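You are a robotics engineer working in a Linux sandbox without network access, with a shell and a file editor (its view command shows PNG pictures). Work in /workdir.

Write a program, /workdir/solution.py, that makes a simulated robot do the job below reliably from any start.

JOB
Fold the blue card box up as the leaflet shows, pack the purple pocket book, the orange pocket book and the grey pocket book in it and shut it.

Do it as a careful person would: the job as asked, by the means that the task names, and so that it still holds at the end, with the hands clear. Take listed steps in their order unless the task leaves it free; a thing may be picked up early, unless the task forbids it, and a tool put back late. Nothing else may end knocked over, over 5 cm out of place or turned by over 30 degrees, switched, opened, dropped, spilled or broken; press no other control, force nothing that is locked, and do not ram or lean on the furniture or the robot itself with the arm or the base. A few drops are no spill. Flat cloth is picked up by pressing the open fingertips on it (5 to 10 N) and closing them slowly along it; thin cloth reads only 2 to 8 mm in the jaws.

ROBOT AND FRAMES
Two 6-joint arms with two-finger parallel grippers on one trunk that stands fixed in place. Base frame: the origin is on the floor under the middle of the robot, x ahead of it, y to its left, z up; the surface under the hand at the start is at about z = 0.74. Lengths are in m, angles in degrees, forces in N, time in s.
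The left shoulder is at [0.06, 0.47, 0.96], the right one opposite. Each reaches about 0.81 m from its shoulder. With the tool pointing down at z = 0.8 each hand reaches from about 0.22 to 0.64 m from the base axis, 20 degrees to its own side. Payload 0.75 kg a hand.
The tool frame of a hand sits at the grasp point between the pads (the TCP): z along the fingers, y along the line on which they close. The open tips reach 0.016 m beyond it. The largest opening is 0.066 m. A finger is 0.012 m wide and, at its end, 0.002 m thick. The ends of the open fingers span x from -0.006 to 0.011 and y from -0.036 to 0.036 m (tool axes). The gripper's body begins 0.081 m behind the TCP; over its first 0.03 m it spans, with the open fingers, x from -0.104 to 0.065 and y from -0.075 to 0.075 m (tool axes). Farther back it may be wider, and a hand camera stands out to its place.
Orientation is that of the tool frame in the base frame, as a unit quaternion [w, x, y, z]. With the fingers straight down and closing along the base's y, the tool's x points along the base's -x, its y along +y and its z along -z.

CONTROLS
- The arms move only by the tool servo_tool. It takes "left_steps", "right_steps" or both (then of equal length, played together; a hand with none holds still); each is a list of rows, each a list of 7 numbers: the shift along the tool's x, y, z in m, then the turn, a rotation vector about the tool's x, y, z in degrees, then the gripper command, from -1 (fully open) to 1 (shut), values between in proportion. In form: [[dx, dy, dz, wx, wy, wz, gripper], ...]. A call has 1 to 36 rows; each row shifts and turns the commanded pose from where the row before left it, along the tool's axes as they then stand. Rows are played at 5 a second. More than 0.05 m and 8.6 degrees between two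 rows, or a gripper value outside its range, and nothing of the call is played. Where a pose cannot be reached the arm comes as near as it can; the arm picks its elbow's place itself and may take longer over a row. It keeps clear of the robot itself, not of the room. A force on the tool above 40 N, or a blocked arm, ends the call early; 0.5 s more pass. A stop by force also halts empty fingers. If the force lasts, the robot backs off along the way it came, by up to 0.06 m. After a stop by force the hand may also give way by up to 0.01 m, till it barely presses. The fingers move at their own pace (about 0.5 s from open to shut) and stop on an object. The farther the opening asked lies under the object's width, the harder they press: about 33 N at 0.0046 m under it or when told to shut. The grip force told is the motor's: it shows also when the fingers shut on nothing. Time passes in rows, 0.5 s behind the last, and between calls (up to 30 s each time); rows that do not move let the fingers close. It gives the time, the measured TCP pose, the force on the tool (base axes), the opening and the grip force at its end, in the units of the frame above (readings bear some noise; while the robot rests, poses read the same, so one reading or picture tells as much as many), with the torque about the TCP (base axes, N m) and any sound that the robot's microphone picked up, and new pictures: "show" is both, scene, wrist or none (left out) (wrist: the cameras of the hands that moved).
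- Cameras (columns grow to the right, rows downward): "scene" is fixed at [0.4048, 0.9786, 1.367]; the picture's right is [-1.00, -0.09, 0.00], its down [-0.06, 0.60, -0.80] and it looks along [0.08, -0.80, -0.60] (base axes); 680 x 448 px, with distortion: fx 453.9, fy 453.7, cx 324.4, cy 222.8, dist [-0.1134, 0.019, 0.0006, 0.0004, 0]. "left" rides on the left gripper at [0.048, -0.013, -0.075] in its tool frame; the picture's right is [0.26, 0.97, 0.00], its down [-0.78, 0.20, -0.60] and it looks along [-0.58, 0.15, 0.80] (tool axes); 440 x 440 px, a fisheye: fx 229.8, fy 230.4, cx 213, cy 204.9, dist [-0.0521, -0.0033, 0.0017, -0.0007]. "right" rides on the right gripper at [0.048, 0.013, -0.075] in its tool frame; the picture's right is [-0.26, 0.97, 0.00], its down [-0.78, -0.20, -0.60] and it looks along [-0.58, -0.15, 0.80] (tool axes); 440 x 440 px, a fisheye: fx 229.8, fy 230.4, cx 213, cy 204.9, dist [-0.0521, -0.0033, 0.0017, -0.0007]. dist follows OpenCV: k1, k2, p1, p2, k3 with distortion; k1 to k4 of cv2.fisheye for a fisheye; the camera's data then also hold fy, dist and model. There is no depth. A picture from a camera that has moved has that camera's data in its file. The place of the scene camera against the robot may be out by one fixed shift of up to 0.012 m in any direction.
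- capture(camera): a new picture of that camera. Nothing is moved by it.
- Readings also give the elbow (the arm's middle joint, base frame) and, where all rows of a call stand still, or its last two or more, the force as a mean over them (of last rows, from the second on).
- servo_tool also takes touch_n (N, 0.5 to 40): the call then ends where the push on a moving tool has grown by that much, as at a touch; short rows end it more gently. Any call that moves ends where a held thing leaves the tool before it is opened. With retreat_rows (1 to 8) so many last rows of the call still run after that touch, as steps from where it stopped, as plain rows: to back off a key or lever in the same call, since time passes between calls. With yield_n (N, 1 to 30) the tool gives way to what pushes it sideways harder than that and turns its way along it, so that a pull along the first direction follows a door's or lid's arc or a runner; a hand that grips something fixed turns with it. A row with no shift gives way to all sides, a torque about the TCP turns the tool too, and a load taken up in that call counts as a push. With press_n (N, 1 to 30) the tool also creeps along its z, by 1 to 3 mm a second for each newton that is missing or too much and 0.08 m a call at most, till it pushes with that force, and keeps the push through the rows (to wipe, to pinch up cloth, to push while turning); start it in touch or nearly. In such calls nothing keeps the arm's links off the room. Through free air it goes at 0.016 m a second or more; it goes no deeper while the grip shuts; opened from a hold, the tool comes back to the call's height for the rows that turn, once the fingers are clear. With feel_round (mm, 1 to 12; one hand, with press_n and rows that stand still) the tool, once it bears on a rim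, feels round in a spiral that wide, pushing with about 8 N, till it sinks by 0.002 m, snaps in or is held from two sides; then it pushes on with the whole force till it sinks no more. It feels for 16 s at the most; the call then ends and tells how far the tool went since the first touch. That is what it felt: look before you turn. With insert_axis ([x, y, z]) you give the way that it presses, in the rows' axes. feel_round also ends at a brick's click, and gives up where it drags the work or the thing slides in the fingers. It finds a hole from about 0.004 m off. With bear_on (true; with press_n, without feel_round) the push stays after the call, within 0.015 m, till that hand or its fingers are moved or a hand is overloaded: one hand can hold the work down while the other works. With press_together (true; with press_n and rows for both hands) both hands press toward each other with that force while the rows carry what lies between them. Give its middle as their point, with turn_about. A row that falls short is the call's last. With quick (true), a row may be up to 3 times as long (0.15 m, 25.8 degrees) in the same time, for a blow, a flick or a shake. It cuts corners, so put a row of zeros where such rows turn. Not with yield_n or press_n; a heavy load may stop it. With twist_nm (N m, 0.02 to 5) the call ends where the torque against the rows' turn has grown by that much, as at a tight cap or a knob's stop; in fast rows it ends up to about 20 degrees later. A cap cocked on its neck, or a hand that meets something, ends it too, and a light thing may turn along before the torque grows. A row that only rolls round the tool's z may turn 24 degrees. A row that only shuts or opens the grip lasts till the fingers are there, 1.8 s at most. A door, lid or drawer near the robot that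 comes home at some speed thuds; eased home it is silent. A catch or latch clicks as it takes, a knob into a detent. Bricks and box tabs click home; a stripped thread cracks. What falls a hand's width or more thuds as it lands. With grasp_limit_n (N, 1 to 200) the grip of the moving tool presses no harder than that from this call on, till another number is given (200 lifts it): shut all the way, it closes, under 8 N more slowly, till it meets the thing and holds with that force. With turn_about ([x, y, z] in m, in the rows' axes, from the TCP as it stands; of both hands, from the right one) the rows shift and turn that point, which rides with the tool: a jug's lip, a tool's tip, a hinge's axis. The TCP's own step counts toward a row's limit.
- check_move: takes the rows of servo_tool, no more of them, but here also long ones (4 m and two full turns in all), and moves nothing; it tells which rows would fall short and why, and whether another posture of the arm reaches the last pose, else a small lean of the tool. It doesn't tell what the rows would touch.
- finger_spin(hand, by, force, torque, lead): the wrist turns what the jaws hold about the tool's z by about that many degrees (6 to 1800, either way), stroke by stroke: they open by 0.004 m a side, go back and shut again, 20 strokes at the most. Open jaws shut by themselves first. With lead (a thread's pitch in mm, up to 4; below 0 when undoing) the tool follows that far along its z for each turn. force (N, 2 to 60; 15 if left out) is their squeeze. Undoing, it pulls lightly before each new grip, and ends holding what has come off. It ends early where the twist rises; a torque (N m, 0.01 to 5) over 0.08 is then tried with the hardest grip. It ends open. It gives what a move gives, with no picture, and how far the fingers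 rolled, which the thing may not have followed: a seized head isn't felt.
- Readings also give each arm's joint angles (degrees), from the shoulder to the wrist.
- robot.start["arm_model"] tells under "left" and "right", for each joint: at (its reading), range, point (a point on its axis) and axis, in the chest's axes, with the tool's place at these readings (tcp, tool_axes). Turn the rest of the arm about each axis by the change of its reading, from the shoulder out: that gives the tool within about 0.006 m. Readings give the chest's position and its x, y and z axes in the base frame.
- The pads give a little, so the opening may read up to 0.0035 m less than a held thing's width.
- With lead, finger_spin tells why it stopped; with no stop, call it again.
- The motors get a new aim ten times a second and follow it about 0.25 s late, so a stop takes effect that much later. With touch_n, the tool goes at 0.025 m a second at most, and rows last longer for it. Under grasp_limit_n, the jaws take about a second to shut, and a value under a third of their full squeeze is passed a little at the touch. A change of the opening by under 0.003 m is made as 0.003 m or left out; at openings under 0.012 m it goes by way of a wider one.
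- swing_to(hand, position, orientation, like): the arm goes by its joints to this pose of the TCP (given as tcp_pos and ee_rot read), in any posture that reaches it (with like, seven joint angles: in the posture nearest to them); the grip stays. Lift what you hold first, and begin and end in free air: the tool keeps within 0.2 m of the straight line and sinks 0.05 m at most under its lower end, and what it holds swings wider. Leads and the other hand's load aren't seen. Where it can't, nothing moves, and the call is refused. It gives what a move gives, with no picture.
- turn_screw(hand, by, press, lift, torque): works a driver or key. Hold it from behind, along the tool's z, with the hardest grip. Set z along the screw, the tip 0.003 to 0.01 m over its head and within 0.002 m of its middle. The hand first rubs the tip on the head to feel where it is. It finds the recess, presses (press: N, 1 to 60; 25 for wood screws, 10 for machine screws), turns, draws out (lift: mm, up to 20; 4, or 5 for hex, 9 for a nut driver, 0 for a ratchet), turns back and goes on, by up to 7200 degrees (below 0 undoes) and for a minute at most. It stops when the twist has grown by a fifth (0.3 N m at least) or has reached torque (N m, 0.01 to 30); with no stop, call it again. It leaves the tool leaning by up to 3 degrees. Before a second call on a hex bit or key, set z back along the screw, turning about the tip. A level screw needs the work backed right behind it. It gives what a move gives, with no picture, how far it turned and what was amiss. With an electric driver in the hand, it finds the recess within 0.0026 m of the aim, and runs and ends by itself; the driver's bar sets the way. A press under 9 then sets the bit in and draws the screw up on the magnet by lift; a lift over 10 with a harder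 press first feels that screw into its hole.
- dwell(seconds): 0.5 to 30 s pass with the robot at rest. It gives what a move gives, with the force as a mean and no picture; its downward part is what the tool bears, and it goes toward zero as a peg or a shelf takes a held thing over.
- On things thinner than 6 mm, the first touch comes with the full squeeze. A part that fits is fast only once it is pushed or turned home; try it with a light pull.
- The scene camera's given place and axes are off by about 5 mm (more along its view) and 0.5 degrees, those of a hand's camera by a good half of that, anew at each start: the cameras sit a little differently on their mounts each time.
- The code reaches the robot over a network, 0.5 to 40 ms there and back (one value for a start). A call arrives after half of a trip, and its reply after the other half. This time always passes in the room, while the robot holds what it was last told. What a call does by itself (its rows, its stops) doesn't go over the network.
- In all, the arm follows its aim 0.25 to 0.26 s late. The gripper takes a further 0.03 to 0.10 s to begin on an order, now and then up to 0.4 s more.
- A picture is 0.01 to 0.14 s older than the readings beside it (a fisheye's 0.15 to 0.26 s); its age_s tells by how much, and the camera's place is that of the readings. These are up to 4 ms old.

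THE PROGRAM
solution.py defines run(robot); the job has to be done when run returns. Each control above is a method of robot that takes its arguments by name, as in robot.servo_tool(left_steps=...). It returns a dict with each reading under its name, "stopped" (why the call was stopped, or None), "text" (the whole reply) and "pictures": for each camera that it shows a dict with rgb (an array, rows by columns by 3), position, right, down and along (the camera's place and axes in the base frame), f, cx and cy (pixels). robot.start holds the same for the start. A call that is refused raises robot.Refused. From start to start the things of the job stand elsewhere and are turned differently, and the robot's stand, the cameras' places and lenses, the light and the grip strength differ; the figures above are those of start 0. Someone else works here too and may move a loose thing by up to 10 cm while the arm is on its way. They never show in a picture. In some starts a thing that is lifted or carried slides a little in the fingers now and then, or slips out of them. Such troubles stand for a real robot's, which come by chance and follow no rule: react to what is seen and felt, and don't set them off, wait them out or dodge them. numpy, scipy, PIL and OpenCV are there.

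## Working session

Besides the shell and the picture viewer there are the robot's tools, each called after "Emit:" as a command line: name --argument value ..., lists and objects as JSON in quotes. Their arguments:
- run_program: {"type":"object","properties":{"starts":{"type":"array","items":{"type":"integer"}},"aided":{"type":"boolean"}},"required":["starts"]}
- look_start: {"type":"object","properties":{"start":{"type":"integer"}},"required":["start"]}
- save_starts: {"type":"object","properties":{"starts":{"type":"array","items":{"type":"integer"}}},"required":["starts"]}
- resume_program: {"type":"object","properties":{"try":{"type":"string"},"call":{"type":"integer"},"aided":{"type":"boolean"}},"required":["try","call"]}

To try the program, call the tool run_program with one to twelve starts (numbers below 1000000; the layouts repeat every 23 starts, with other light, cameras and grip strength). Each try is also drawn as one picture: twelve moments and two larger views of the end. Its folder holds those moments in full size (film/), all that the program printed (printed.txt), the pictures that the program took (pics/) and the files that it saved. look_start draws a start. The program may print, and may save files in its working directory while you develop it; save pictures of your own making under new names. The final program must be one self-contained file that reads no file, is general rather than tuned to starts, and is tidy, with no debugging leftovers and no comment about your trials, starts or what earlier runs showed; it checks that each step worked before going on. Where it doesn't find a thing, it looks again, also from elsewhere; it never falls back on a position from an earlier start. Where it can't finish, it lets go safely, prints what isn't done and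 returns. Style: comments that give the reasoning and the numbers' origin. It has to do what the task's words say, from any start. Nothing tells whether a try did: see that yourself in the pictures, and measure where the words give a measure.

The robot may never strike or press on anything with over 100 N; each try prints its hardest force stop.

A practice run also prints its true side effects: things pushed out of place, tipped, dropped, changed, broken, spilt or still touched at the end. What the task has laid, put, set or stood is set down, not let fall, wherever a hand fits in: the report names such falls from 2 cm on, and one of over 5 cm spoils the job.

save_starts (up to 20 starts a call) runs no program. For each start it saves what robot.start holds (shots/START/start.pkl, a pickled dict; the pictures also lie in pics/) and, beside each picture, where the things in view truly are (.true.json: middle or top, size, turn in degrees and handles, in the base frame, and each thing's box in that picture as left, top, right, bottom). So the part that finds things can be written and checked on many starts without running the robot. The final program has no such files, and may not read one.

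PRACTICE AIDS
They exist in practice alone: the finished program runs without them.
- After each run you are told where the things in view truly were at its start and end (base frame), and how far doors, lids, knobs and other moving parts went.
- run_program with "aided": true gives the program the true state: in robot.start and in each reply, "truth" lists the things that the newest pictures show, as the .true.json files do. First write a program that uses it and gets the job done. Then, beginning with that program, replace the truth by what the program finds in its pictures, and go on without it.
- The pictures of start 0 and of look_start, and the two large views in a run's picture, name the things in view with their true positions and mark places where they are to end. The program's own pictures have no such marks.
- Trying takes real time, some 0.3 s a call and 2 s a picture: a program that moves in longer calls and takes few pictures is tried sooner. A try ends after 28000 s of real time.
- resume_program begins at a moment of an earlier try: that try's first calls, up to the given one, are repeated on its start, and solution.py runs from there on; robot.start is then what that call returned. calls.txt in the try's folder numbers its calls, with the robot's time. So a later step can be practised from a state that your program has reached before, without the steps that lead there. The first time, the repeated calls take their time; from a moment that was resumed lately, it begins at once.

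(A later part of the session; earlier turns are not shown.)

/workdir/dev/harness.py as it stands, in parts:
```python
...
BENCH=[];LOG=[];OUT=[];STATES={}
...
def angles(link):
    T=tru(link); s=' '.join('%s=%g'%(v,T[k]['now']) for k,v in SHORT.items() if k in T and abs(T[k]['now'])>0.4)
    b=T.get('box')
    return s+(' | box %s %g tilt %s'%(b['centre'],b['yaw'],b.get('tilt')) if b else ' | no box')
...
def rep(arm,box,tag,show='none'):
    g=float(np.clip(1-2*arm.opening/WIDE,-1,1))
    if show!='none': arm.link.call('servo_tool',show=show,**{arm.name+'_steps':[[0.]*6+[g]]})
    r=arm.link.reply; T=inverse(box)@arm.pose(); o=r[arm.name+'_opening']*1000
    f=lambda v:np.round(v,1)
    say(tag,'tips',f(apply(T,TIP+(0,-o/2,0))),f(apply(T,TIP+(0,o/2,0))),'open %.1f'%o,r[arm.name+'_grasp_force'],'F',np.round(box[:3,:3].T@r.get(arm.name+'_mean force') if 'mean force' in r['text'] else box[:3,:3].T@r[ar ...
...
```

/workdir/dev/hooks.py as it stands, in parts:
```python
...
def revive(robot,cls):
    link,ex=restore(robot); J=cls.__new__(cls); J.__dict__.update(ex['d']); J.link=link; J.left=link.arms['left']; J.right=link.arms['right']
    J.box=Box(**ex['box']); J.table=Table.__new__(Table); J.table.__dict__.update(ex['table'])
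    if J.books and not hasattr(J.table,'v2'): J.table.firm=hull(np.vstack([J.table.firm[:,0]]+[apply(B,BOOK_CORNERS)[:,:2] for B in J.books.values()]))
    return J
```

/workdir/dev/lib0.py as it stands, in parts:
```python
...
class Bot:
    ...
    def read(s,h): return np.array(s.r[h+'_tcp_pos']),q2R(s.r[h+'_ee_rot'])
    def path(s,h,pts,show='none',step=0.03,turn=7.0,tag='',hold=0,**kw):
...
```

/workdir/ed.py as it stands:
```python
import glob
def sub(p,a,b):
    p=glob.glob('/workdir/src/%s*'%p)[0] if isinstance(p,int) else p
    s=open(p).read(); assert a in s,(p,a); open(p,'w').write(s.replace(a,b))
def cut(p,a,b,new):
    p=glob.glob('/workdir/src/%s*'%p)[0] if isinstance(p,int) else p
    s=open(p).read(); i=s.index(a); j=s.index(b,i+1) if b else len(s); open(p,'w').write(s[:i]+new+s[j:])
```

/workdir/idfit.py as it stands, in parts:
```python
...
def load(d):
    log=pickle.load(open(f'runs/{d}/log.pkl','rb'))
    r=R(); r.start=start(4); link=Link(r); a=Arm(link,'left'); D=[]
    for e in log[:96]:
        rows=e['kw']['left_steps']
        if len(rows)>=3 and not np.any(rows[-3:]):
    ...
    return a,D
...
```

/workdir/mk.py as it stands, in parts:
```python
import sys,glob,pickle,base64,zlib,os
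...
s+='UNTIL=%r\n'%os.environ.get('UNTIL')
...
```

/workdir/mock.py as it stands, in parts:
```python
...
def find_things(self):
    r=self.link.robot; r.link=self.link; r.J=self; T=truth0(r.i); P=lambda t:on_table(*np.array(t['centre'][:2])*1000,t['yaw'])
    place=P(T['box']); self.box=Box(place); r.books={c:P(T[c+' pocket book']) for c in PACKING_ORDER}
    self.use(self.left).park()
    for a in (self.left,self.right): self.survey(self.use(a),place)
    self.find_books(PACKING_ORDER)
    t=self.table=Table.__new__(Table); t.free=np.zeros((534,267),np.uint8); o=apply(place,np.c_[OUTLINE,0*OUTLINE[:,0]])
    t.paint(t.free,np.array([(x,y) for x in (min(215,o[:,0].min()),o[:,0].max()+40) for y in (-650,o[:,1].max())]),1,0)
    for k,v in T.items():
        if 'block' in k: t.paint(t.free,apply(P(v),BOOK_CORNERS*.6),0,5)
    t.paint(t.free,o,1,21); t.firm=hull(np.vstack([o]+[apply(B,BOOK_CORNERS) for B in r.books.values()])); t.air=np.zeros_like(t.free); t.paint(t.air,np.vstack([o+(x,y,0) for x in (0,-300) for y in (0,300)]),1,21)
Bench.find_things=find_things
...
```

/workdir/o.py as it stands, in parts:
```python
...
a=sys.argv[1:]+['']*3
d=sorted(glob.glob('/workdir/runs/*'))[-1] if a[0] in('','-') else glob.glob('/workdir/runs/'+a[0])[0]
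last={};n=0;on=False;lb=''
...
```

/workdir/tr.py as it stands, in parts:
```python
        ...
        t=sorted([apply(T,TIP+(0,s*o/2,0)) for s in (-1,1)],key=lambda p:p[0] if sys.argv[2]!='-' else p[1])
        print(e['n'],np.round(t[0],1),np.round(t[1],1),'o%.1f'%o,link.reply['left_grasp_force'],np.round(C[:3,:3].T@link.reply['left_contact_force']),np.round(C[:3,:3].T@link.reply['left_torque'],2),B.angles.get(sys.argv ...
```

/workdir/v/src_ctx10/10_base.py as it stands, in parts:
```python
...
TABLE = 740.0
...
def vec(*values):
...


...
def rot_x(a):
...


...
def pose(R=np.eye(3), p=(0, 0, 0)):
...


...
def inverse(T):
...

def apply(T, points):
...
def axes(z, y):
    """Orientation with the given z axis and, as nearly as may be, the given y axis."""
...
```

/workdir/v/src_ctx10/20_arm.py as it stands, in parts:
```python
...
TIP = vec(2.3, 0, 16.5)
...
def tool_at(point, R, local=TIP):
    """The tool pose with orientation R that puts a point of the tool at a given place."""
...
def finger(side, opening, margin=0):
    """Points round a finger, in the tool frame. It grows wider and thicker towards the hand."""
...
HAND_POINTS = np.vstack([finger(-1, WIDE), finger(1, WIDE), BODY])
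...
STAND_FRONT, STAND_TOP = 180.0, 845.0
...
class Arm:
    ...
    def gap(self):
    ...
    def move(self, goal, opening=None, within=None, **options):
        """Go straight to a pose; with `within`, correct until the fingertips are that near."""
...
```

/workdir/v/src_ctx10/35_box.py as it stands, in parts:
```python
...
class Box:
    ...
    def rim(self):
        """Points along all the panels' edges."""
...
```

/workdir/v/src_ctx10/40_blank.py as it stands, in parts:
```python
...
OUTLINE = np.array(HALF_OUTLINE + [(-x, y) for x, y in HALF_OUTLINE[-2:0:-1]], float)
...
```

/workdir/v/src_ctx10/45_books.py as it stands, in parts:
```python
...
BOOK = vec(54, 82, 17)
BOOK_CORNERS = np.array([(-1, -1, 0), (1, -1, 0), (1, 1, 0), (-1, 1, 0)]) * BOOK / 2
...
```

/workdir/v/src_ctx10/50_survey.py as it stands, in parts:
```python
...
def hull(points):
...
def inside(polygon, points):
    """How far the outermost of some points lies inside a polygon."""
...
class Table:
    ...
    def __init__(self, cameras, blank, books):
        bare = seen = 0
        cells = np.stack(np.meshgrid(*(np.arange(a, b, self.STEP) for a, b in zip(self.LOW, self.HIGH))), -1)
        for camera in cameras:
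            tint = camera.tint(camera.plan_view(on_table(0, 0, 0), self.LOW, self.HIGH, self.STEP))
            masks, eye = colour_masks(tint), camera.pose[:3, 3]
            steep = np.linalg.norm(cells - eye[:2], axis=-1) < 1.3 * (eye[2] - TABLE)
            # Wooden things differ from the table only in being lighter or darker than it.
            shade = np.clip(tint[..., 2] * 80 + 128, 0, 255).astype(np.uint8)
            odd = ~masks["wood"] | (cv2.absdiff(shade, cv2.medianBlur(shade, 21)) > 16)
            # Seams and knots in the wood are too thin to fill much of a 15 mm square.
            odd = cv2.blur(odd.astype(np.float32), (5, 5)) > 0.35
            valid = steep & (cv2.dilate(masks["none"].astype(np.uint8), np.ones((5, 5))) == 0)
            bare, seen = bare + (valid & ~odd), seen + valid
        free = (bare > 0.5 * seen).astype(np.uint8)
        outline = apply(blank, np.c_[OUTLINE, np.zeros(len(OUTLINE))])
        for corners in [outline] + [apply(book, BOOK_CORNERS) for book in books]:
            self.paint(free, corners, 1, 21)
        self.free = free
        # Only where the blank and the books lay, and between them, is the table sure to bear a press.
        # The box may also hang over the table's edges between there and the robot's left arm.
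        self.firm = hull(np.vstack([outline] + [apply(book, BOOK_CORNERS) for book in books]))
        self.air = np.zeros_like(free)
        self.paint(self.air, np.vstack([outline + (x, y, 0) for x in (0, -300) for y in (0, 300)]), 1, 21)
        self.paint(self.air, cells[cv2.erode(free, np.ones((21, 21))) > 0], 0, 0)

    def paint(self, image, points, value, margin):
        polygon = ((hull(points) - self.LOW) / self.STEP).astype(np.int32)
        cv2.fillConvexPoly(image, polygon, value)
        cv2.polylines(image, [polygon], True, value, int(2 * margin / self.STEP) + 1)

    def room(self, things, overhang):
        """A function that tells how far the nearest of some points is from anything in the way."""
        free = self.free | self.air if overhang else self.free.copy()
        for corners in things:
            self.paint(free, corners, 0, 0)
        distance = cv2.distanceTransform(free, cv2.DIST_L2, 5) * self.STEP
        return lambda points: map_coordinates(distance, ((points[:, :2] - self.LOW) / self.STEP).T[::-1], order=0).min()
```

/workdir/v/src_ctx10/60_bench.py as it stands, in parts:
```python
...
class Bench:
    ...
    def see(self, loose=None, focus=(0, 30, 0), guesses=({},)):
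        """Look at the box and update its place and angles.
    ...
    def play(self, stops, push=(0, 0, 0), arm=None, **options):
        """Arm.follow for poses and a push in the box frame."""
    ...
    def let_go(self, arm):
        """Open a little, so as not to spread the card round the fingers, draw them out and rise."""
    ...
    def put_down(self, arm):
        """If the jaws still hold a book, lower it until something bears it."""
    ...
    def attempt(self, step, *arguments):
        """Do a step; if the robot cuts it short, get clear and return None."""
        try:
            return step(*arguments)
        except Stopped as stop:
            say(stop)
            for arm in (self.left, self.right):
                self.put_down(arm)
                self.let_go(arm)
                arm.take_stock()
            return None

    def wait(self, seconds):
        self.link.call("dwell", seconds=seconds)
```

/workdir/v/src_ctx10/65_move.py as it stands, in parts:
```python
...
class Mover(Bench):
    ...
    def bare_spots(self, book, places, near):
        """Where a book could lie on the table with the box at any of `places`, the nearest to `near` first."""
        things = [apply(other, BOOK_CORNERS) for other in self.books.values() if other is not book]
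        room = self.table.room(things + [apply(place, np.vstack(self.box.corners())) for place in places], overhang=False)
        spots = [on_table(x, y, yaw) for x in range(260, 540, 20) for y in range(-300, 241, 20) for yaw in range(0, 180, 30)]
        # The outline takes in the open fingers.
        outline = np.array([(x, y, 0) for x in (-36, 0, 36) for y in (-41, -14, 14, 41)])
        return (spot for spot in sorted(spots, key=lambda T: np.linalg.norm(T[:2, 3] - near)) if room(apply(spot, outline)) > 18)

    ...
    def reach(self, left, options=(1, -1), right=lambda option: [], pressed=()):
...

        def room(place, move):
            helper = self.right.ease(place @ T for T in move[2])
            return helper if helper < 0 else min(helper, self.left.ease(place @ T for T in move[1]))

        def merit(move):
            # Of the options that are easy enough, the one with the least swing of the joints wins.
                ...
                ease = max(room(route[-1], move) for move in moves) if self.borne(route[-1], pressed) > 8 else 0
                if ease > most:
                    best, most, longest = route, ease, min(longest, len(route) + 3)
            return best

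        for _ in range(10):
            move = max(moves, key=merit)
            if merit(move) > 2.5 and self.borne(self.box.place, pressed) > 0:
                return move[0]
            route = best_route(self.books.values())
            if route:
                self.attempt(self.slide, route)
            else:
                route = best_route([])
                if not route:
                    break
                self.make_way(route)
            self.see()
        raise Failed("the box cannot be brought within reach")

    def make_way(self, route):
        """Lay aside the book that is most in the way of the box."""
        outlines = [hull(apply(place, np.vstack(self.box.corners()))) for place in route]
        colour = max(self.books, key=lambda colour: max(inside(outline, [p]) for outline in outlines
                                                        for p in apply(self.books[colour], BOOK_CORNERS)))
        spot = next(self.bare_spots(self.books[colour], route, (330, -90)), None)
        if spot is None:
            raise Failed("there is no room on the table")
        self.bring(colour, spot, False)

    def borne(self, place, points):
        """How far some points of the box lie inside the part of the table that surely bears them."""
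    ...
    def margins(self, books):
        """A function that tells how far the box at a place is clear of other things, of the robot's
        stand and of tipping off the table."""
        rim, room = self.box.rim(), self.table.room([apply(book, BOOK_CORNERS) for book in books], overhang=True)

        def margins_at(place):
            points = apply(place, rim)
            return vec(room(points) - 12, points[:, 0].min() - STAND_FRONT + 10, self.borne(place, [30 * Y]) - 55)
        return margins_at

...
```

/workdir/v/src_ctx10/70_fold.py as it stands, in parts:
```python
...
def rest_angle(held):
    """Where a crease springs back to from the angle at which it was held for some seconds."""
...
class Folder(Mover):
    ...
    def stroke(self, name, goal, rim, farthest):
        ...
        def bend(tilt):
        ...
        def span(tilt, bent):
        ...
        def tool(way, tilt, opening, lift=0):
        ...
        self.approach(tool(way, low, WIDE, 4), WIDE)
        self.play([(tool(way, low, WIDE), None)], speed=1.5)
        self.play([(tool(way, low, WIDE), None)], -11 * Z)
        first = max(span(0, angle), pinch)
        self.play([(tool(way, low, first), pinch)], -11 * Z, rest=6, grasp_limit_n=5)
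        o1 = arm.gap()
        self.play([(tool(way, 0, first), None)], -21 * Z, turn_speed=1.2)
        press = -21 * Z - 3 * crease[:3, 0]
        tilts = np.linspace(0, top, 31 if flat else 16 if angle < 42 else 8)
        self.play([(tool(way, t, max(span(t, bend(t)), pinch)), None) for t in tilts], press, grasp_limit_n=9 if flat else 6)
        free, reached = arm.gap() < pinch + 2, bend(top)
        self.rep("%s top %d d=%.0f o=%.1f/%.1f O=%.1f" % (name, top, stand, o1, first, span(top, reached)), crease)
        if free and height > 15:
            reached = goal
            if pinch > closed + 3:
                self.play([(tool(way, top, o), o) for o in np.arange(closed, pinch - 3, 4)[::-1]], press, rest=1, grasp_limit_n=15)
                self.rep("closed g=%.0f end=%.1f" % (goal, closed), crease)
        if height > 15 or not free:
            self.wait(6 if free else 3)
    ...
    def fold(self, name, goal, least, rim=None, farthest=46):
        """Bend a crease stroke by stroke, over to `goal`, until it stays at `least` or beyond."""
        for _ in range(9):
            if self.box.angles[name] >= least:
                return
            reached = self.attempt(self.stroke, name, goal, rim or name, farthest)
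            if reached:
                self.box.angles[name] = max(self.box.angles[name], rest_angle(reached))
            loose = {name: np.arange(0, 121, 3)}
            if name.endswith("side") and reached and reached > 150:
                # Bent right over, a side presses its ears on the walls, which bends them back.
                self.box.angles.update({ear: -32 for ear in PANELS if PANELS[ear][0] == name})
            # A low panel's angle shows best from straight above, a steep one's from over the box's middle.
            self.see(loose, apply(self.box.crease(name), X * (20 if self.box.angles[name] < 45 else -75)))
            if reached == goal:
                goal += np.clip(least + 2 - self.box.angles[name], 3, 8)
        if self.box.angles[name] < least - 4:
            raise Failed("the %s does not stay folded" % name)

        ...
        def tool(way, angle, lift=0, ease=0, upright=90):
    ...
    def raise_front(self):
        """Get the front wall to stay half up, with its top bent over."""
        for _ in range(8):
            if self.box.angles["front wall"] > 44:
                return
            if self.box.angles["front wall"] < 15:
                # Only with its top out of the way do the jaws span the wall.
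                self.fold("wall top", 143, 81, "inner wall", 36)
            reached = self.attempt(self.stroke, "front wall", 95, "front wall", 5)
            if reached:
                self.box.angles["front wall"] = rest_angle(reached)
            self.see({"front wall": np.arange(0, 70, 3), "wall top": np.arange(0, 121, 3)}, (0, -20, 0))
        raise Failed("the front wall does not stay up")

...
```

```bash
cd /workdir && cat > /tmp/e.py <<'E'
import sys; sys.path.insert(0,'/workdir')
from ed import *
cut(50,'        free = (bare > 0.5 * seen)','    def paint','''        _, things, sizes, _ = cv2.connectedComponentsWithStats((bare <= 0.5 * seen).astype(np.uint8))
        self.finish((things == 0) | (sizes[things, cv2.CC_STAT_AREA] < 30), blank, books)

    def finish(self, free, blank, books):
        self.free = free.astype(np.uint8)
        outline = apply(blank, np.c_[OUTLINE, np.zeros(len(OUTLINE))])
        lying = [outline] + [apply(book, BOOK_CORNERS) for book in books]
        for corners in lying:
            self.paint(self.free, corners, 1, 21)
        # Only where the blank and the books lay, and between them, is the table sure to bear a press.
        self.firm = hull(np.vstack(lying))
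        # The box may hang over the table's edges towards the robot and its left arm.
        self.air = np.zeros_like(self.free)
        self.paint(self.air, np.vstack([outline + (x, y, 0) for x in (0, -300) for y in (0, 300)]), 1, 21)
        self.paint(self.air, np.vstack([np.vstack(lying) + (x, y, 0) for x, y in ((0, 0), (-300, 0), (-300, -300))]), 1, 0)
        _, parts = cv2.connectedComponents(cv2.erode(self.free, np.ones((21, 21))))
        column, row = ((blank[:2, 3] - self.LOW) / self.STEP).astype(int)
        top = np.pad(parts == parts[row, column], 50).astype(np.uint8)
        self.air[cv2.morphologyEx(top, cv2.MORPH_CLOSE, np.ones((45, 45)))[50:-50, 50:-50] > 0] = 0

''')
cut(50,'    def room(',None,'''    def room(self, free, things=()):
        """A function that tells how far the nearest of some points is inside `free` and outside the things."""
        free = free.copy()
        for corners in things:
            self.paint(free, corners, 0, 0)
        distance = (cv2.distanceTransform(free, cv2.DIST_L2, 5) - cv2.distanceTransform(1 - free, cv2.DIST_L2, 5)) * self.STEP
        return lambda points: map_coordinates(distance, ((points[:, :2] - self.LOW) / self.STEP).T[::-1], order=0, mode="nearest").min()


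''')
sub(65,'self.table.room(things + [apply(place, np.vstack(self.box.corners())) for place in places], overhang=False)',
 'self.table.room(self.table.free, things + [apply(place, np.vstack(self.box.corners())) for place in places])')
cut(65,'        rim, room = self.box.rim()','        return margins_at','''        rim, table = self.box.rim(), self.table
        rooms = table.room(table.free | table.air), table.room(np.ones_like(table.free), [apply(book, BOOK_CORNERS) for book in books])

        def margins_at(place):
            points = apply(place, rim)
            return vec(*(room(points) - 12 for room in rooms), points[:, 0].min() - STAND_FRONT + 10, self.borne(place, [30 * Y]) - 55)
''')
sub(65,'''        def room(place, move):
''','''        def room(place, move):
            # The right hand works at the box's right side, which has to face that arm, or the arms would cross.
            if move[2] and place[1, 0] > -0.6:
                return -100
''')
sub(65,'''                return move[0]
''','''                hand = np.vstack([apply(self.box.place @ T, HAND_POINTS) for T in move[1]])
                if all((np.abs(apply(inverse(book), hand)) > BOOK / 2 + (4, 4, 22)).any(1).all() for book in self.books.values()):
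                    return move[0]
                self.make_way([self.box.place], [hand[hand[:, 2] < TABLE + 31]])
                continue
''')
sub(65,'self.make_way(route)','self.make_way(route, [apply(place, np.vstack(self.box.corners())) for place in route])')
cut(65,'    def make_way','        spot = next','''    def make_way(self, route, shapes):
        """Lay the book that reaches farthest into some shapes aside, clear of the box's route."""
        colour = max(self.books, key=lambda colour: max(inside(hull(shape), [p]) for shape in shapes
                                                        for p in apply(self.books[colour], BOOK_CORNERS)))
''')
sub(60,'''                self.put_down(arm)
                self.let_go(arm)
''','''                self.put_down(arm)
                # A hand that is caught on the card may be stopped again on its way out.
                for _ in range(3):
                    with suppress(Stopped):
                        self.let_go(arm)
''')
# strokes
sub(70,'''        tilts = np.linspace(0, top, 31 if flat else 16 if angle < 42 else 8)
        self.play([(tool(way, t, max(span(t, bend(t)), pinch)), None) for t in tilts], press, grasp_limit_n=9 if flat else 6)
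''','''        stops = [(tool(way, t, max(span(t, bend(t)), pinch)), None) for t in np.linspace(0, top, 31 if flat else 16 if angle < 42 else 8)]
        if flat:
            # Flat card is lifted by friction on its edge alone. Later so hard a squeeze would drag the holding finger.
            self.play(stops[:1] * 2 + stops[:18], press, grasp_limit_n=13)
        self.play(stops[18:] if flat else stops, press, grasp_limit_n=9 if flat else 6)
''')
sub(70,'''            loose = {name: np.arange(0, 121, 3)}
''','''            loose = {name: np.arange(0, self.box.angles[name] + 13 if reached else 121, 3)}
''')
sub(70,'''            self.see({"front wall": np.arange(0, 70, 3), "wall top"''','''            # A steeper wall with its top less bent has much the same outline, so only likely angles are tried.
            self.see({"front wall": np.arange(0, rest_angle(reached or 95) + 6, 3), "wall top"''')
sub('/workdir/mock.py',"    t.paint(t.free,o,1,21); t.firm=hull(np.vstack([o]+[apply(B,BOOK_CORNERS) for B in r.books.values()])); t.air=np.zeros_like(t.free); t.paint(t.air,np.vstack([o+(x,y,0) for x in (0,-300) for y in (0,300)]),1,21)","    t.finish(t.free,place,r.books.values())")
E
python3 /tmp/e.py; python3 o.py 080_start0 304 | cut -c1-170 | head -40
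```

```text
#304 see 0.99 156 err [2.6 2.9] -0.3 LS=92 RS=91 LFE=88 RFE=88 LBE=88 RBE=88 WT=84 IW=2 |[.433 .394] -69 
#312 front wall top 45 d=5 o=52.9/53.1 O=49.7 [-3.5 0.3 2.3] [31.3 -0.3 37.1] o49.2 7.7 F [12 -6 27] LS=91 FW=50 WT=96 |[.432 .393] -69 
#320 see 0.99 159 err [2.3 2.6] -0.4 fw+21 wt-5 FW=26 WT=85 |[.435 .395] -69 
#323 orange 0.61 [443 110] err [2 -3] -2
#331 carry left gap 53.3 h 44 tilt [0 -20]
#344 orange 1.00 [281 -138] err [2 -1] 0
#347 see 0.98 220 err [1.9 2.5] -0.3 fw+21 wt-5 
#350 purple 0.78 [610 121] err [3 -2] 0
#358 carry left gap 54.8 h 44 tilt [8 -20]
#370 purple 0.77 [361 -21] err [2 -2] 0
#373 see 0.98 219 err [2 2.8] -0.3 fw+21 wt-5 
#373 slide [359.61 282.48] -99
#389 see 0.98 159 err [.3 2.4] -0.3 fw+22 wt-5 |[.367 .283] -98 
#389 slide [384.36 222.45] -99
#401 see 0.98 198 err [.4 -9.3] -0.5 fw+22 wt-5 |[.392 .223] -98 
#412 hold [90.8 21.6 49] [90.8 21.6 49] o0.0 25.2 F [4 -0 23] RS=92 
#422 push [41 -67.5 43.6] [41.6 -1.6 43.5] o65.9 0.4 F [-5 -13 6] LFE=93 FW=45 WT=113 |[.392 .222] -98 
#423 lean [41.6 -66.6 44.1] [40.7 -11.6 80.5] o65.9 0.4 F [4 -4 5] LFE=90 
#424 over [41.1 -66.3 43.7] [41 -21.9 73.7] o53.6 0.0 F [3 -5 10] LFE=88 FW=42 WT=115 |[.393 .222] -99 
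#425 wrap [41.1 -64 43.6] [42 -17.1 59.6] o49.6 3.1 F [-7 -12 11] LFE=91 FW=43 |[.395 .222] -99 
#426 wrap [41.3 -63.9 43.6] [42 -18.4 43.8] o45.5 3.6 F [-6 -12 12] 
#427 wrap [40.7 -74.8 18] [41.1 -32.6 17.5] o42.2 4.2 F [1 -8 8] LFE=96 RFE=96 FW=9 WT=147 IW=4 |[.396 .221] -99 
#428 wrap [40.1 -70.5 11.2] [40.2 -36.5 11.2] o34.0 21.6 F [-0 -3 27] WT=159 IW=2 |[.397 .221] -100 
#430 shut [40.7 -68.5 11.9] [40.4 -37.1 11.6] o31.4 33.1 F [-6 -10 19] 
#431 shut [40.5 -67.4 13.3] [40.1 -38.2 13.4] o29.2 32.7 F [5 4 7] RS=91 LFE=94 RFE=94 FW=-2 |[.397 .221] -100 tilt 1
#432 shut [40.2 -66.1 15] [39.7 -39.8 15.2] o26.3 33.3 F [3 3 7] LFE=93 RFE=92 FW=-5 BW=1 |[.397 .221 .743] -100 tilt 1
#433 shut [40.2 -66 15.7] [39.6 -40.9 15.9] o25.2 32.7 F [3 3 6] WT=158 |[.397 .221 .743] -99 tilt 1
#434 shut [40.1 -66.1 16.6] [39.5 -42.1 16.8] o24.1 32.9 F [4 3 6] LFE=91 RFE=90 FW=-7 |[.397 .222 .744] -99 tilt 2
#435 shut [40 -66.3 16.8] [39.5 -42.2 17] o24.1 32.4 F [5 6 4] RS=90 IW=1 |[.397 .222 .743] -99 tilt 2
#438 shut [39.3 -60.4 13.9] [38.6 -36.3 14.2] o24.1 33.4 F [7 8 5] RS=89 LFE=96 RFE=96 FW=-2 IW=7 |[.398 .222] -100 tilt 1
#439 shut [38.7 -58.9 14.8] [37.9 -36.7 15.2] o22.2 32.8 F [5 10 5] LS=90 RS=88 IW=6 |[.398 .223] -100 tilt 1
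#440 shut [37.8 -57.1 16.7] [37.1 -38.7 17.1] o18.5 32.8 F [6 11 3] RS=86 LFE=95 RFE=94 WT=157 |[.397 .225] -99 tilt 1
#441 shut [37.4 -56.7 17.8] [36.7 -39.7 18.2] o17.0 33.7 F [5 11 4] RS=85 |[.397 .226] -99 tilt 1
#442 shut [36.8 -56.4 18.9] [36.2 -40.9 19.2] o15.5 32.2 F [6 12 3] LFE=94 RFE=94 WT=155 |[.396 .227] -99 tilt 1
#443 shut [36.7 -56.6 19.4] [36.1 -41.4 19.8] o15.2 32.5 F [6 12 2] RS=83 |[.396 .228] -99 tilt 1
#446 shut [37 -54.5 15.1] [36.2 -38 15.4] o16.6 32.5 F [2 7 7] LFE=99 RFE=96 IW=13 
#447 shut [36.4 -52.5 16.3] [35.7 -39.7 16.7] o12.9 32.8 F [5 13 3] RS=82 |[.395 .23] -99 tilt 1
#448 shut [33.9 -46.5 18] [33.9 -46.5 18] o0.0 24.9 F [2 10 4] LS=88 RS=80 WT=154 IW=11 |[.386 .234] -96 
#459 see 0.96 162 err [1.3 3.3] -0.3 ls+3 rs+18 rfe+4 fw+18 wt-16 RS=74 LFE=88 RFE=85 FW=3 WT=95 IW=1 |[.381 .237] -95 
#470 front wall top 45 d=5 o=55.9/50.1 O=45.3 [25.6 3.6 37.9] [-9.6 3.9 3] o49.6 3.9 F [14 -5 26] RS=75 RFE=100 FW=52 WT=102 |[.385 .236] -95 
```

```bash
cd /workdir && for d in runs/0[5-8]*; do grep -H -A9 -E ' push tips .* open 6' $d/out.txt 2>/dev/null | grep -v 'BW=[0-9][0-9]' | grep -E 'push|shut' | sed -E 's/runs.//; s/out.txt//; s/ +/ /g; s/(LS|RS|LFE|RFE|LBE|RBE)=[-0-9.]+ //g; s/\| box.*//' | cut -c1-150; done | tail -42
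```

```text
067_start2/:#451 push tips [ 1.7 -92.3 31.9] [ 2.2 -26.3 31.8] open 66.0 0.0 F [-2. -3. -4.] FW=56.1 WT=76.7 IW=5.6 
067_start2/:#452 push tips [ 1.9 -81.5 36.6] [ 2.3 -15.5 36.5] open 66.0 0.0 F [-4. -6. 2.] FW=70.6 WT=76.7 IW=5.6 
067_start2/:#453 push tips [ 2.4 -69.6 38.3] [ 2.9 -3.6 38.3] open 66.0 0.1 F [-3. -6. 3.] FW=85.2 WT=76.7 IW=5.6 
068_start2/:#456 push tips [ 1.2 -89.4 33.4] [ 1.5 -23.4 33.9] open 66.0 0.1 F [-1. -2. -4.] FW=59.9 WT=76.7 IW=5.6 
068_start2/:#457 push tips [ 1.5 -75.3 38.6] [ 1.6 -9.3 39.3] open 66.0 0.0 F [-4. -6. 1.] FW=78 WT=76.7 IW=5.6 
068_start2/:#458 push tips [ -1.1 -60.2 39.8] [-0.5 5.8 40.5] open 66.0 0.1 F [-5. -9. 2.] FW=90.5 WT=76.7 IW=5.6 
069_start2/:#454 push tips [ 40.5 -65.4 38.5] [41.1 0.6 38.6] open 66.0 0.0 F [-4. -8. 2.] FW=90 WT=76.7 IW=5.6 
069_start2/-#460 shut tips [ 42.1 -64. 21.6] [ 42.1 -44.6 21.9] open 19.4 26.6 F [5. 7. 0.] FW=89.4 WT=98.1 IW=59.3 
070_start2/:#457 push tips [ 42.1 -65.2 38.3] [43.4 0.8 38.8] open 66.0 0.1 F [-5. -9. 2.] FW=90.4 WT=76.7 IW=5.6 
070_start2/-#466 shut tips [ 40.8 -63.7 5.2] [ 40.6 -41.9 5.4] open 21.8 26.2 F [ 5. 6. -6.] FW=88.6 WT=86.2 IW=77.5 
072_start2/:#457 push tips [ 36.1 -65.1 39.6] [36.7 0.9 39.7] open 66.0 0.1 F [-5. -9. 3.] FW=90.5 WT=76.7 IW=5.6 
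072_start2/-#464 shut tips [ 35.2 -64.4 2.5] [ 35.2 -37.2 2.6] open 27.2 2.5 F [1. 1. 1.] FW=89.3 WT=98.2 IW=59.1 
072_start2/-#465 shut tips [ 35.1 -64.3 5.8] [ 34.9 -40.5 6. ] open 23.8 26.5 F [ 2. 5. -9.] FW=88.7 WT=92.8 IW=67.8 BW=0.8 RW=0.8 
072_start2/-#466 shut tips [ 35.8 -63.7 7.4] [ 35.6 -44.5 7.6] open 19.2 25.9 F [ 2. 4. -8.] FW=88.6 WT=81.4 IW=85 BW=1.4 RW=1.2 
080_start0/:#422 push tips [ 41. -67.5 43.6] [41.6 -1.6 43.5] open 65.9 0.4 F [ -5. -13. 6.] FW=44.6 WT=112.9 IW=2 
080_start0/-#430 shut tips [ 40.7 -68.5 11.9] [ 40.4 -37.1 11.6] open 31.4 33.1 F [ -6. -10. 19.] WT=159.1 IW=2.1 
080_start0/-#431 shut tips [ 40.5 -67.4 13.3] [ 40.1 -38.2 13.4] open 29.2 32.7 F [5. 4. 7.] FW=-2.1 WT=158.9 IW=1.8 BW=0.6 
080_start0/-#432 shut tips [ 40.2 -66.1 15. ] [ 39.7 -39.8 15.2] open 26.3 33.3 F [3. 3. 7.] FW=-4.8 WT=158.6 IW=1.5 BW=1.3 
080_start0/:#528 push tips [ 38. -64.9 40.3] [38.6 1. 40.4] open 65.9 1.2 F [-4. -9. 3.] FW=90.6 WT=76.3 
080_start0/:#567 push tips [ 34.9 -64.7 38.1] [35.1 1.2 38.2] open 65.9 0.2 F [-3. -7. 2.] FW=90.4 WT=89.6 IW=16.5 RW=0.5 
080_start0/-#575 shut tips [ 33. -59. 9.7] [ 33.2 -34.9 10. ] open 24.1 30.6 F [ 2. 5. -6.] FW=88.7 WT=95.9 IW=63.4 BW=1.1 RW=0.5 
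080_start0/-#576 shut tips [ 33.3 -59.2 10.8] [ 33.5 -35.5 11.1] open 23.7 30.1 F [ 2. 5. -8.] FW=88.7 WT=95.1 IW=64.6 BW=1.6 RW=0.5 
080_start0/-#577 shut tips [ 33.4 -59.5 11.8] [ 33.5 -35.8 12. ] open 23.7 28.8 F [ 2. 6. -8.] FW=88.7 WT=94.3 IW=65.8 BW=2 RW=0.5 
080_start11/:#550 push tips [ 36.3 -67.3 39.6] [36.5 -1.3 39.4] open 66.0 1.5 F [ -4. -14. 4.] FW=86.1 WT=82.6 IW=1.4 
080_start11/-#558 shut tips [ 31.1 -65.4 5.3] [ 30.9 -42.9 5.3] open 22.5 27.8 F [ 6. 13. -8.] FW=88.6 WT=88.7 IW=73.8 RW=0.5 
080_start11/-#559 shut tips [ 31.2 -65.8 5.4] [ 31. -43.3 5.4] open 22.5 27.2 F [ 4. 10. -9.] FW=88.6 WT=88.4 IW=74.2 RW=0.5 
080_start11/-#560 shut tips [ 31.1 -65.9 5.7] [ 30.8 -43.7 5.7] open 22.2 27.3 F [ 5. 11. -12.] FW=88.6 WT=88 IW=75 RW=0.6 
```

```bash
cd /workdir && python3 o.py 080_start0 505 | cut -c1-150; python3 o.py 080_start11 514 | cut -c1-150 | head -36
```

```text
#510 see 0.99 213 err [1.4 4] -0.2 ls+4 rs+5 LS=88 RS=86 LFE=88 RFE=89 LBE=88 RBE=88 FW=50 WT=82 |[.388 .242] -95 
#522 hold [91.1 24.1 48.3] [91.1 24.1 48.3] o0.0 25.3 F [1 0 22] RS=85 
#528 push [38 -64.9 40.3] [38.6 1 40.4] o65.9 1.2 F [-4 -9 3] LFE=93 RFE=107 FW=91 WT=76 |[.388 .242] -95 tilt 1
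#529 lean [37.4 -65.3 38.7] [36.7 -10 74.5] o65.9 0.4 F [5 0 -5] RS=84 LFE=89 RFE=103 FW=88 |[.388 .242] -95 
#530 over [34.1 -64.8 38.4] [33.9 -20 67.9] o53.6 0.9 F [0 -2 4] RS=82 RFE=101 FW=85 WT=75 |[.391 .243] -96 
#531 wrap [35.5 -60 42.8] [35.8 -14.1 58.5] o48.5 2.2 F [-6 -7 7] RS=84 LFE=111 RFE=110 FW=91 WT=73 IW=8 |[.393 .242] -97 
#532 wrap [36.5 -58.7 47.6] [37.1 -12.8 48.8] o45.9 2.2 F [-9 -13 21] RS=87 WT=64 IW=32 |[.395 .24] -99 
#533 the left arm was stopped in row 4 (left hand): the force on the tool passed its limit at 45 N (the readings are from after the stop); the command
#546 see 0.98 192 err [.8 3.7] -0.4 wt-7 iw-16 LS=90 RS=90 LFE=88 RFE=89 FW=53 WT=90 IW=16 |[.407 .237] -100 
#557 hold [89.1 23.9 48.7] [89.1 23.9 48.7] o0.0 25.4 F [4 -2 20] 
#567 push [34.9 -64.7 38.1] [35.1 1.2 38.2] o65.9 0.2 F [-3 -7 2] LFE=90 RFE=90 FW=90 
#568 lean [34.4 -67.1 36.2] [34 -11.7 71.8] o65.9 0.0 F [4 1 -4] FW=84 |[.408 .237] -100 
#569 over [32.4 -66.1 36.9] [31.9 -21.1 66.7] o54.0 0.9 F [2 -2 3] |[.409 .237] -101 
#570 wrap [31.7 -62.8 36.9] [32.1 -16.4 52.2] o48.8 1.5 F [-5 -6 1] FW=90 |[.41 .237] -101 
#571 wrap [32.1 -63.6 36] [32.2 -17.7 36.1] o45.9 1.1 F [-4 -7 2] WT=95 
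#572 wrap [31.8 -63.5 17.6] [31.6 -23.2 17.8] o40.3 0.6 F [-0 -1 6] WT=98 IW=37 
#573 wrap [32.1 -63 7.1] [32.1 -37.8 7.2] o25.2 27.2 F [-1 -2 5] FW=89 WT=98 IW=61 
#575 shut [33 -59 9.7] [33.2 -34.9 10] o24.1 30.6 F [2 5 -6] WT=96 IW=63 BW=1 |[.413 .236 .743] -101 tilt 1
#576 shut [33.3 -59.2 10.8] [33.5 -35.5 11.1] o23.7 30.1 F [2 5 -8] IW=65 |[.413 .236 .743] -101 tilt 2
#577 shut [33.4 -59.5 11.8] [33.5 -35.8 12] o23.7 28.8 F [2 6 -8] WT=94 IW=66 |[.413 .236 .744] -100 tilt 2
#578 shut [33.3 -59.7 12.8] [33.4 -36.4 13] o23.3 27.9 F [2 5 -8] IW=67 BW=2 |[.412 .236 .744] -100 tilt 2
#579 shut [33.4 -59.7 13.2] [33.5 -36.8 13.4] o22.9 27.1 F [2 6 -8] WT=93 IW=68 |[.412 .236 .745] -100 tilt 3
#580 shut [33.3 -60 15.1] [33.3 -38.5 15.3] o21.5 28.1 F [2 5 -8] WT=88 IW=75 |[.412 .236 .746] -100 tilt 3
#583 shut [36.7 -54.4 14] [36.6 -34 14.5] o20.4 27.0 F [3 5 -2] BW=1 |[.417 .233 .743] -99 tilt 1
#584 shut [37 -57.6 15] [36.9 -38.8 15.3] o18.9 28.8 F [3 5 -3] WT=85 IW=80 |[.413 .233 .743] -99 tilt 1
#585 shut [36 -59 15.6] [35.9 -40.5 15.9] o18.5 27.7 F [3 5 -3] WT=83 IW=82 |[.412 .234 .744] -99 tilt 2
#586 shut [36 -58.7 16] [35.9 -40.9 16.3] o17.8 25.5 F [2 4 -4] WT=82 IW=85 
#587 shut [36 -58.6 16.5] [36 -41.2 16.8] o17.4 24.2 F [2 4 -5] WT=80 IW=86 |[.413 .234 .744] -99 tilt 2
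#588 shut [35.7 -59.4 16.8] [35.6 -42.4 17.1] o17.0 21.9 F [3 5 -6] WT=79 IW=89 |[.412 .235 .745] -99 tilt 2
#591 shut [37.2 -49 14.7] [37.1 -39.8 14.9] o9.2 33.2 F [2 4 -2] WT=70 IW=109 |[.421 .23 .743] -99 tilt 1
#592 shut [36.8 -55.5 14.2] [36.8 -46.3 14.4] o9.2 33.8 F [3 5 -4] |[.415 .231 .743] -99 tilt 1
#593 shut [35.9 -56.8 14] [35.8 -48.7 14.1] o8.1 32.2 F [2 4 -5] WT=74 IW=107 BW=-1 |[.414 .232 .744] -99 
#595 SOUND heard: click, click
#604 see 0.99 199 err [.9 3.6] -0.2 fw-2 wt-11 iw+10 WT=83 IW=96 |[.413 .232] -99 
#613 ridge [33 -57.8 51.2] [-32.9 -58 51.1] o65.9 0.1 F [-1 1 22] WT=92 IW=88 
#618 see 0.99 195 err [1 3.7] -0.2 fw-2 wt-2 iw+2 
#618 Traceback (most recent call last):
 line 1841, in run
 line 1911, in main
 line 1903, in <lambda>
 line 1484, in fold
 line 1173, in attempt
 line 1451, in stroke
 line 1325, in reach
<run_path>.Failed: the box cannot be brought within reach

#514 see 0.99 165 err [-2.6 -2.6] 0.2 lfe+2 rfe+3 fw+2 LS=90 RS=92 LFE=87 RFE=88 LBE=88 RBE=87 FW=44 WT=83 IW=1 |[.467 .31] -96 
#514 slide [451.17 172.89] -104
#529 see 0.99 183 err [-2.3 -0.9] 0.3 lfe+2 rfe+3 fw+3 |[.456 .17] -104 
#540 hold [90 23.9 47] [90 23.9 47] o0.0 22.2 F [5 -2 21] |[.457 .17] -104 
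#550 push [36.3 -67.3 39.6] [36.5 -1.3 39.4] o66.0 1.5 F [-4 -14 4] LFE=89 RFE=90 FW=86 
#551 lean [35.4 -68.4 37.6] [34.9 -12.5 72.7] o66.0 1.5 F [5 3 -5] FW=80 |[.459 .17] -104 
#552 over [34.3 -67.9 38.6] [34.2 -22.9 67.4] o53.4 0.8 F [4 2 -3] |[.46 .17] -104 
#553 wrap [35.6 -64.5 40] [35.6 -18.9 55] o48.0 1.3 F [-4 -10 4] FW=86 IW=6 |[.46 .17] -105 
#554 wrap [35.4 -64.2 38.6] [35.6 -18.9 38.9] o45.3 0.5 F [-4 -9 4] FW=87 WT=98 IW=11 
#555 wrap [35 -63.5 22.1] [35 -23 22.3] o40.5 1.3 F [1 1 8] IW=35 
#556 wrap [32.2 -62.6 3] [32.3 -35 3] o27.6 0.8 F [3 4 3] FW=89 IW=59 
#558 shut [31.1 -65.4 5.3] [30.9 -42.9 5.3] o22.5 27.8 F [6 13 -8] WT=89 IW=74 |[.457 .172 .744] -104 tilt 1
#559 shut [31.2 -65.8 5.4] [31 -43.3 5.4] o22.5 27.2 F [4 10 -9] 
#560 shut [31.1 -65.9 5.7] [30.8 -43.7 5.7] o22.2 27.3 F [5 11 -12] IW=75 |[.456 .173 .745] -104 tilt 2
#561 shut [31 -66 5.8] [30.7 -43.8 5.7] o22.2 26.8 F [4 9 -11] WT=88 
#562 shut [30.8 -66.2 6.3] [30.6 -44.3 6.2] o21.9 25.6 F [4 11 -12] IW=76 |[.456 .173 .746] -104 tilt 2
#563 shut [30.5 -66.2 7.1] [30.4 -44.9 7] o21.3 24.7 F [5 11 -13] WT=86 IW=78 |[.456 .173 .747] -104 tilt 3
#566 shut [31.4 -64.9 4.2] [31.3 -47.8 4.1] o17.1 19.9 F [3 7 -7] RS=90 WT=76 IW=93 |[.458 .173] -104 
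#567 shut [31.5 -64.2 5.6] [31.4 -55.8 5.6] o8.4 25.3 F [3 9 -8] RS=92 FW=90 WT=72 IW=109 |[.458 .172 .744] -104 tilt 1
#569 SOUND heard: click, click
#578 see 0.99 187 err [-2.7 -0.8] 0.3 fw-2 wt-12 iw+11 RS=90 WT=84 IW=95 |[.456 .169] -104 
#586 ridge [32.1 -57.8 50.9] [-33.6 -57.9 50.8] o65.7 0.1 F [2 5 25] WT=92 IW=88 
#591 see 1.00 183 err [-1.8 -0.9] 0.4 fw-2 wt-2 iw+2 |[.455 .17] -104 
#591 slide [304.23 201.6] -103
#604 see 0.99 180 err [-0.3 -0.8] 0.5 wt-3 iw+4 WT=93 IW=86 |[.307 .206] -103 
#615 left lid wing top 45 d=21 o=60.3/61.0 O=50.2 [-18.5 -1.6 2.8] [15.5 -1.5 36.3] o47.7 7.6 F [8 13 23] LW=69 |[.309 .206] -104 
#621 see 0.99 111 err [-2 -0.8] 0.2 wt-3 iw+4 lw-3 LW=37 |[.306 .205] -104 
#632 left lid wing top 45 d=27 o=50.4/60.2 O=17.4 [-25.9 0.4 2.4] [-5.2 -0 22.8] o29.1 0.0 F [8 13 22] LW=117 |[.307 .206] -103 
#633 closed g=156 end=12.5 [-26.6 -0.5 2.2] [-19.1 -0.6 9.7] o10.5 0.0 F [7 11 23] LW=156 |[.308 .204] -103 
#641 see 0.99 145 err [-1.2 -0.9] 0.4 wt-3 iw+4 lw-2 LW=92 |[.306 .204] -103 
#649 the left arm was stopped in row 1 (left hand): the force on the tool passed its limit at 43 N (the readings are from after the stop); the command
#655 see 0.99 135 err [-0.9 -0.8] 0.5 wt-3 lw-2 
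#664 right lid wing top 45 d=21 o=41.7/60.9 O=49.6 [9.5 -11.6 27.1] [-15.1 -12.5 2.9] o34.5 0.1 F [6 2 28] |[.304 .218] -103 
#671 see 0.99 121 err [-0.5 -1.3] 0.5 wt-3 lw-2 |[.309 .218] -103 
#682 right lid wing top 45 d=21 o=42.9/61.0 O=50.0 [11.7 -11.5 26.4] [-12.5 -12.6 2.7] o33.9 0.1 F [5 3 30] |[.309 .229] -104 
#689 see 0.99 146 err [-1.2 -1.4] 0.2 wt-3 lw-2 |[.313 .228] -103 
```

```bash
cd /workdir && sed -i "s/B.angles.get(sys.argv\[2\]),B.place\[:2,3\].round(1))/B.angles.get(sys.argv[2]) or [round(B.angles[k]) for k in ('front wall','wall top','inner wall')],tru(link)['box']['centre'][2])/" tr.py && python3 tr.py 080_start11 - 556-569; echo; python3 tr.py 080_start0 - 573-575 580-583 588-595; for d in runs/07[3-6]*; do echo $d; python3 o.py ${d#runs/} 0 shut | cut -c1-110 | head -5; done
```

```text
556 [ 32.3 -66.6   3. ] [ 31.7 -39.    3. ] o27.6 0.8 [3. 4. 3.] [-0.05  0.09 -0.05] [89, 98, 59] 0.741
557 [ 32.1 -65.9   3.1] [ 31.6 -40.7   3.2] o25.2 23.5 [ 4.  8. -0.] [ 0.14  0.08 -0.08] [89, 97, 62] 0.741
558 [ 31.3 -66.2   5.3] [ 30.9 -43.7   5.3] o22.5 27.8 [ 3.  9. -9.] [0.62 0.14 0.01] [89, 89, 74] 0.744
559 [ 31.3 -66.2   5.4] [ 30.9 -43.7   5.4] o22.5 27.2 [ 5. 10. -9.] [0.59 0.06 0.01] [89, 88, 74] 0.744
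560 [ 31.1 -66.    5.7] [ 30.8 -43.9   5.7] o22.2 27.3 [  5.  11. -11.] [ 0.54  0.16 -0.01] [89, 88, 75] 0.745
561 [ 31.  -66.1   5.8] [ 30.7 -43.9   5.7] o22.2 26.8 [  3.   9. -11.] [0.6  0.08 0.  ] [89, 88, 76] 0.745
562 [ 31.  -66.1   6.3] [ 30.8 -44.2   6.2] o21.9 25.6 [  5.  10. -11.] [0.55 0.09 0.02] [89, 87, 76] 0.746
563 [ 31.  -66.1   7.1] [ 30.7 -44.8   7. ] o21.3 24.7 [  5.  10. -13.] [ 0.47  0.04 -0.01] [89, 86, 78] 0.747
564 [ 31.9 -66.1   3.5] [ 31.7 -47.2   3.3] o18.9 23.0 [-5. -8.  4.] [ 0.01 -0.05 -0.06] [89, 80, 87] 0.742
565 [ 32.4 -66.4   3.3] [ 32.1 -38.8   3. ] o27.6 1.4 [ -6. -10.   6.] [ 0.26 -0.01 -0.02] [88, 90, 67] 0.741
566 [ 32.6 -66.2   4.2] [ 32.2 -49.1   4.1] o17.1 19.9 [ 3.  6. -5.] [ 0.07  0.07 -0.05] [89, 76, 93] 0.742
567 [ 32.3 -66.    5.6] [ 32.1 -57.6   5.6] o8.4 25.3 [ 3.  9. -8.] [-0.16 -0.08 -0.04] [90, 72, 109] 0.744
568 [ 32.3 -66.    5.3] [ 32.2 -57.6   5.4] o8.4 24.7 [ 4.  9. -5.] [-0.23  0.11 -0.08] [90, 72, 108] 0.744
569 [ 36.5 -74.6   7.5] [ 36.1 -54.2   7.4] o20.4 0.1 [ 3.  7. -4.] [-0.15  0.01  0.  ] [89, 84, 95] 0.742

573 [ 34.4 -61.3   7.1] [ 34.  -36.1   7.2] o25.2 27.2 [-1. -2.  5.] [ 0.73 -0.    0.03] [89, 98, 61] 0.741
574 [ 34.8 -61.5   7.8] [ 34.4 -36.7   8. ] o24.8 25.0 [-2. -7.  2.] [0.22 0.06 0.  ] [89, 97, 62] 0.742
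575 [ 34.5 -61.7   9.7] [ 34.3 -37.6  10. ] o24.1 30.6 [ 1.  5. -6.] [ 0.1   0.07 -0.07] [89, 96, 63] 0.743
580 [ 34.3 -62.2  15.1] [ 34.3 -40.7  15.3] o21.5 28.1 [ 2.  5. -7.] [0.12 0.05 0.01] [89, 88, 75] 0.746
581 [ 35.  -61.8  12.8] [ 35.  -41.4  13.2] o20.4 32.3 [-3. -5.  3.] [0.35 0.03 0.06] [89, 86, 78] 0.744
582 [ 34.5 -62.1  11.7] [ 34.6 -35.5  12.3] o26.6 1.5 [-4. -5.  2.] [ 0.19 -0.08  0.03] [89, 97, 58] 0.741
583 [ 34.5 -61.7  14. ] [ 34.6 -41.3  14.5] o20.4 27.0 [ 3.  6. -2.] [ 0.08 -0.04  0.01] [89, 88, 74] 0.743
588 [ 34.5 -62.   16.8] [ 34.6 -45.   17.1] o17.0 21.9 [ 3.  5. -6.] [ 0.16 -0.06  0.02] [89, 79, 89] 0.745
589 [ 34.4 -61.7  13.3] [ 34.6 -45.1  13.7] o16.6 21.7 [-3. -4.  4.] [0.14 0.1  0.08] [89, 79, 90] 0.742
590 [ 32.1 -62.3  11.8] [ 32.4 -35.7  12.4] o26.6 0.3 [-3. -5.  2.] [ 0.15 -0.14 -0.03] [89, 79, 89] 0.742
591 [ 31.9 -61.5  14.7] [ 32.1 -52.3  14.9] o9.2 33.2 [ 3.  4. -3.] [-0.03  0.01  0.03] [90, 70, 109] 0.743
592 [ 32.2 -61.6  14.2] [ 32.3 -52.4  14.4] o9.2 33.8 [ 3.  6. -3.] [-0.11  0.    0.08] [90, 70, 109] 0.743
593 [ 32.  -61.4  14. ] [ 32.1 -53.3  14.1] o8.1 32.2 [ 2.  4. -5.] [-0.04 -0.07  0.08] [90, 74, 107] 0.744
594 [ 32.1 -61.3  11.9] [ 32.2 -53.2  12. ] o8.1 32.8 [-3. -3.  6.] [ 0.1  -0.1  -0.07] [90, 75, 105] 0.743
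595 [ 31.9 -68.5  10.5] [ 32.2 -48.1  10.7] o20.4 0.2 [-1. -2.  2.] [-0.05  0.02  0.02] [89, 83, 96] 0.742
runs/073_start2
#484 shut [-39.9 -55.9 7.9] [-39.9 -64.1 7.9] o8.2 29.6 F [1 3 -5] LS=91 RS=92 LBE=89 RBE=88 FW=90 WT=71 IW=10
#493 shut [39.1 -56 8.2] [39.1 -64.2 8.2] o8.2 30.2 F [3 3 -4] |[.366 .246 .745] -99 
runs/074_start2
 line 1711, in shut
runs/075_start2
 line 1725, in shut
runs/076_start2
 line 1693, in shut
```

```bash
cd /workdir && cat > /tmp/a.py <<'E'
exec(open('L.py').read())
for s in (0,11,21):
  LOG=pickle.load(open('runs/080_start%d/log.pkl'%s,'rb'))
  print(s,[(e['n'],len(e['kw'].get('left_steps',[])),e['r']['stopped'][:18]) for e in LOG if e['r'].get('stopped') and 'left the' in e['r']['stopped']])
  if s==0:
    for e in LOG:
      if e['n'] in (573,574): print(e['n'],[round((1-r[6])*33,1) for r in e['kw']['left_steps']],e['r']['text'][:330])
E
python3 /tmp/a.py
```

```text
0 [(573, 5, 'stopped in row 5 (')]
573 [38.6, 36.3, 33.6, 30.4, 26.8] clock: 1010.3
left_tcp_pos: [0.3524, 0.214, 0.7637]
left_ee_rot: [-0.012, 0.791, 0.612, 0.002]
left_contact_force: [-1.8, 1.3, 4.6]
left_torque: [-0.14, -0.72, 0.03]
left_opening: 0.0252
left_grasp_force: 27.2
left_joint angles: [41.5, 29.4, 0.0, 110.3, -0.8, 41.6, -62.6]
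left_elbow: [0.2089, 0.3381, 1.1921]
right_tcp_pos: [0.41
574 [27.0, 27.0] clock: 1011.3
left_tcp_pos: [0.3554, 0.2125, 0.7644]
left_ee_rot: [-0.009, 0.793, 0.609, 0.003]
left_contact_force: [-6.2, 3.7, 2.1]
left_torque: [0.02, -0.23, 0.0]
left_opening: 0.0248
left_grasp_force: 25.0
left_joint angles: [41.3, 29.5, 0.0, 109.8, -0.9, 41.6, -62.9]
left_elbow: [0.2097, 0.338, 1.192]
right_tcp_pos: [0.4126,
11 []
21 []
```

```bash
cd /workdir && cat > /tmp/a.py <<'E'
exec(open('L.py').read())
for d in sorted(glob.glob('runs/0[4-8]*')):
  try: LOG=pickle.load(open(d+'/log.pkl','rb'))
  except: continue
  for k,e in enumerate(LOG):
    if e['r'].get('stopped') and 'left the' in e['r']['stopped']: print(d,e['n'],len(e['kw'].get('left_steps',[])),e['r']['stopped'][:260])
E
python3 /tmp/a.py | tail -8
```

```text
runs/067_start2 455 3 stopped in row 3 (left hand): the held thing left the tool; the commanded pose is now the measured one
runs/072_start2 464 2 stopped in row 2 (left hand): the held thing left the tool; the commanded pose is now the measured one
runs/080_start0 573 5 stopped in row 5 (left hand): the held thing left the tool; the commanded pose is now the measured one
```

```bash
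cd /workdir && cat > dev/e19.py <<'E'
def main(robot):
    J=revive(robot,Packer); BENCH.append(J); arm=J.left
    way=1 if (inverse(J.box.place)@arm.pose())[1,1]>0 else -1
    def tool(h,lean,o): return tool_at((35,-65.5,h),rot_x(lean)@axes(-Z,way*Y),TIP-Y*way*o/2)
    for k in range(2):
        J.play([(tool(5.5,-3,29),29)],3*Y-6*Z,rest=1); J.rep('open')
        for lean in (-3,-1,1,3,5,7):
            J.play([(tool(5.5,lean,max(9,arm.gap()-5)),0)],rest=2,grasp_limit_n=200); J.rep('shut %d'%lean)
            if arm.gap()<8.7: return
E
python3 mk.py dev/e19.py 080_start11 556 front
```

```text
resume runs/080_start11 call 556
```

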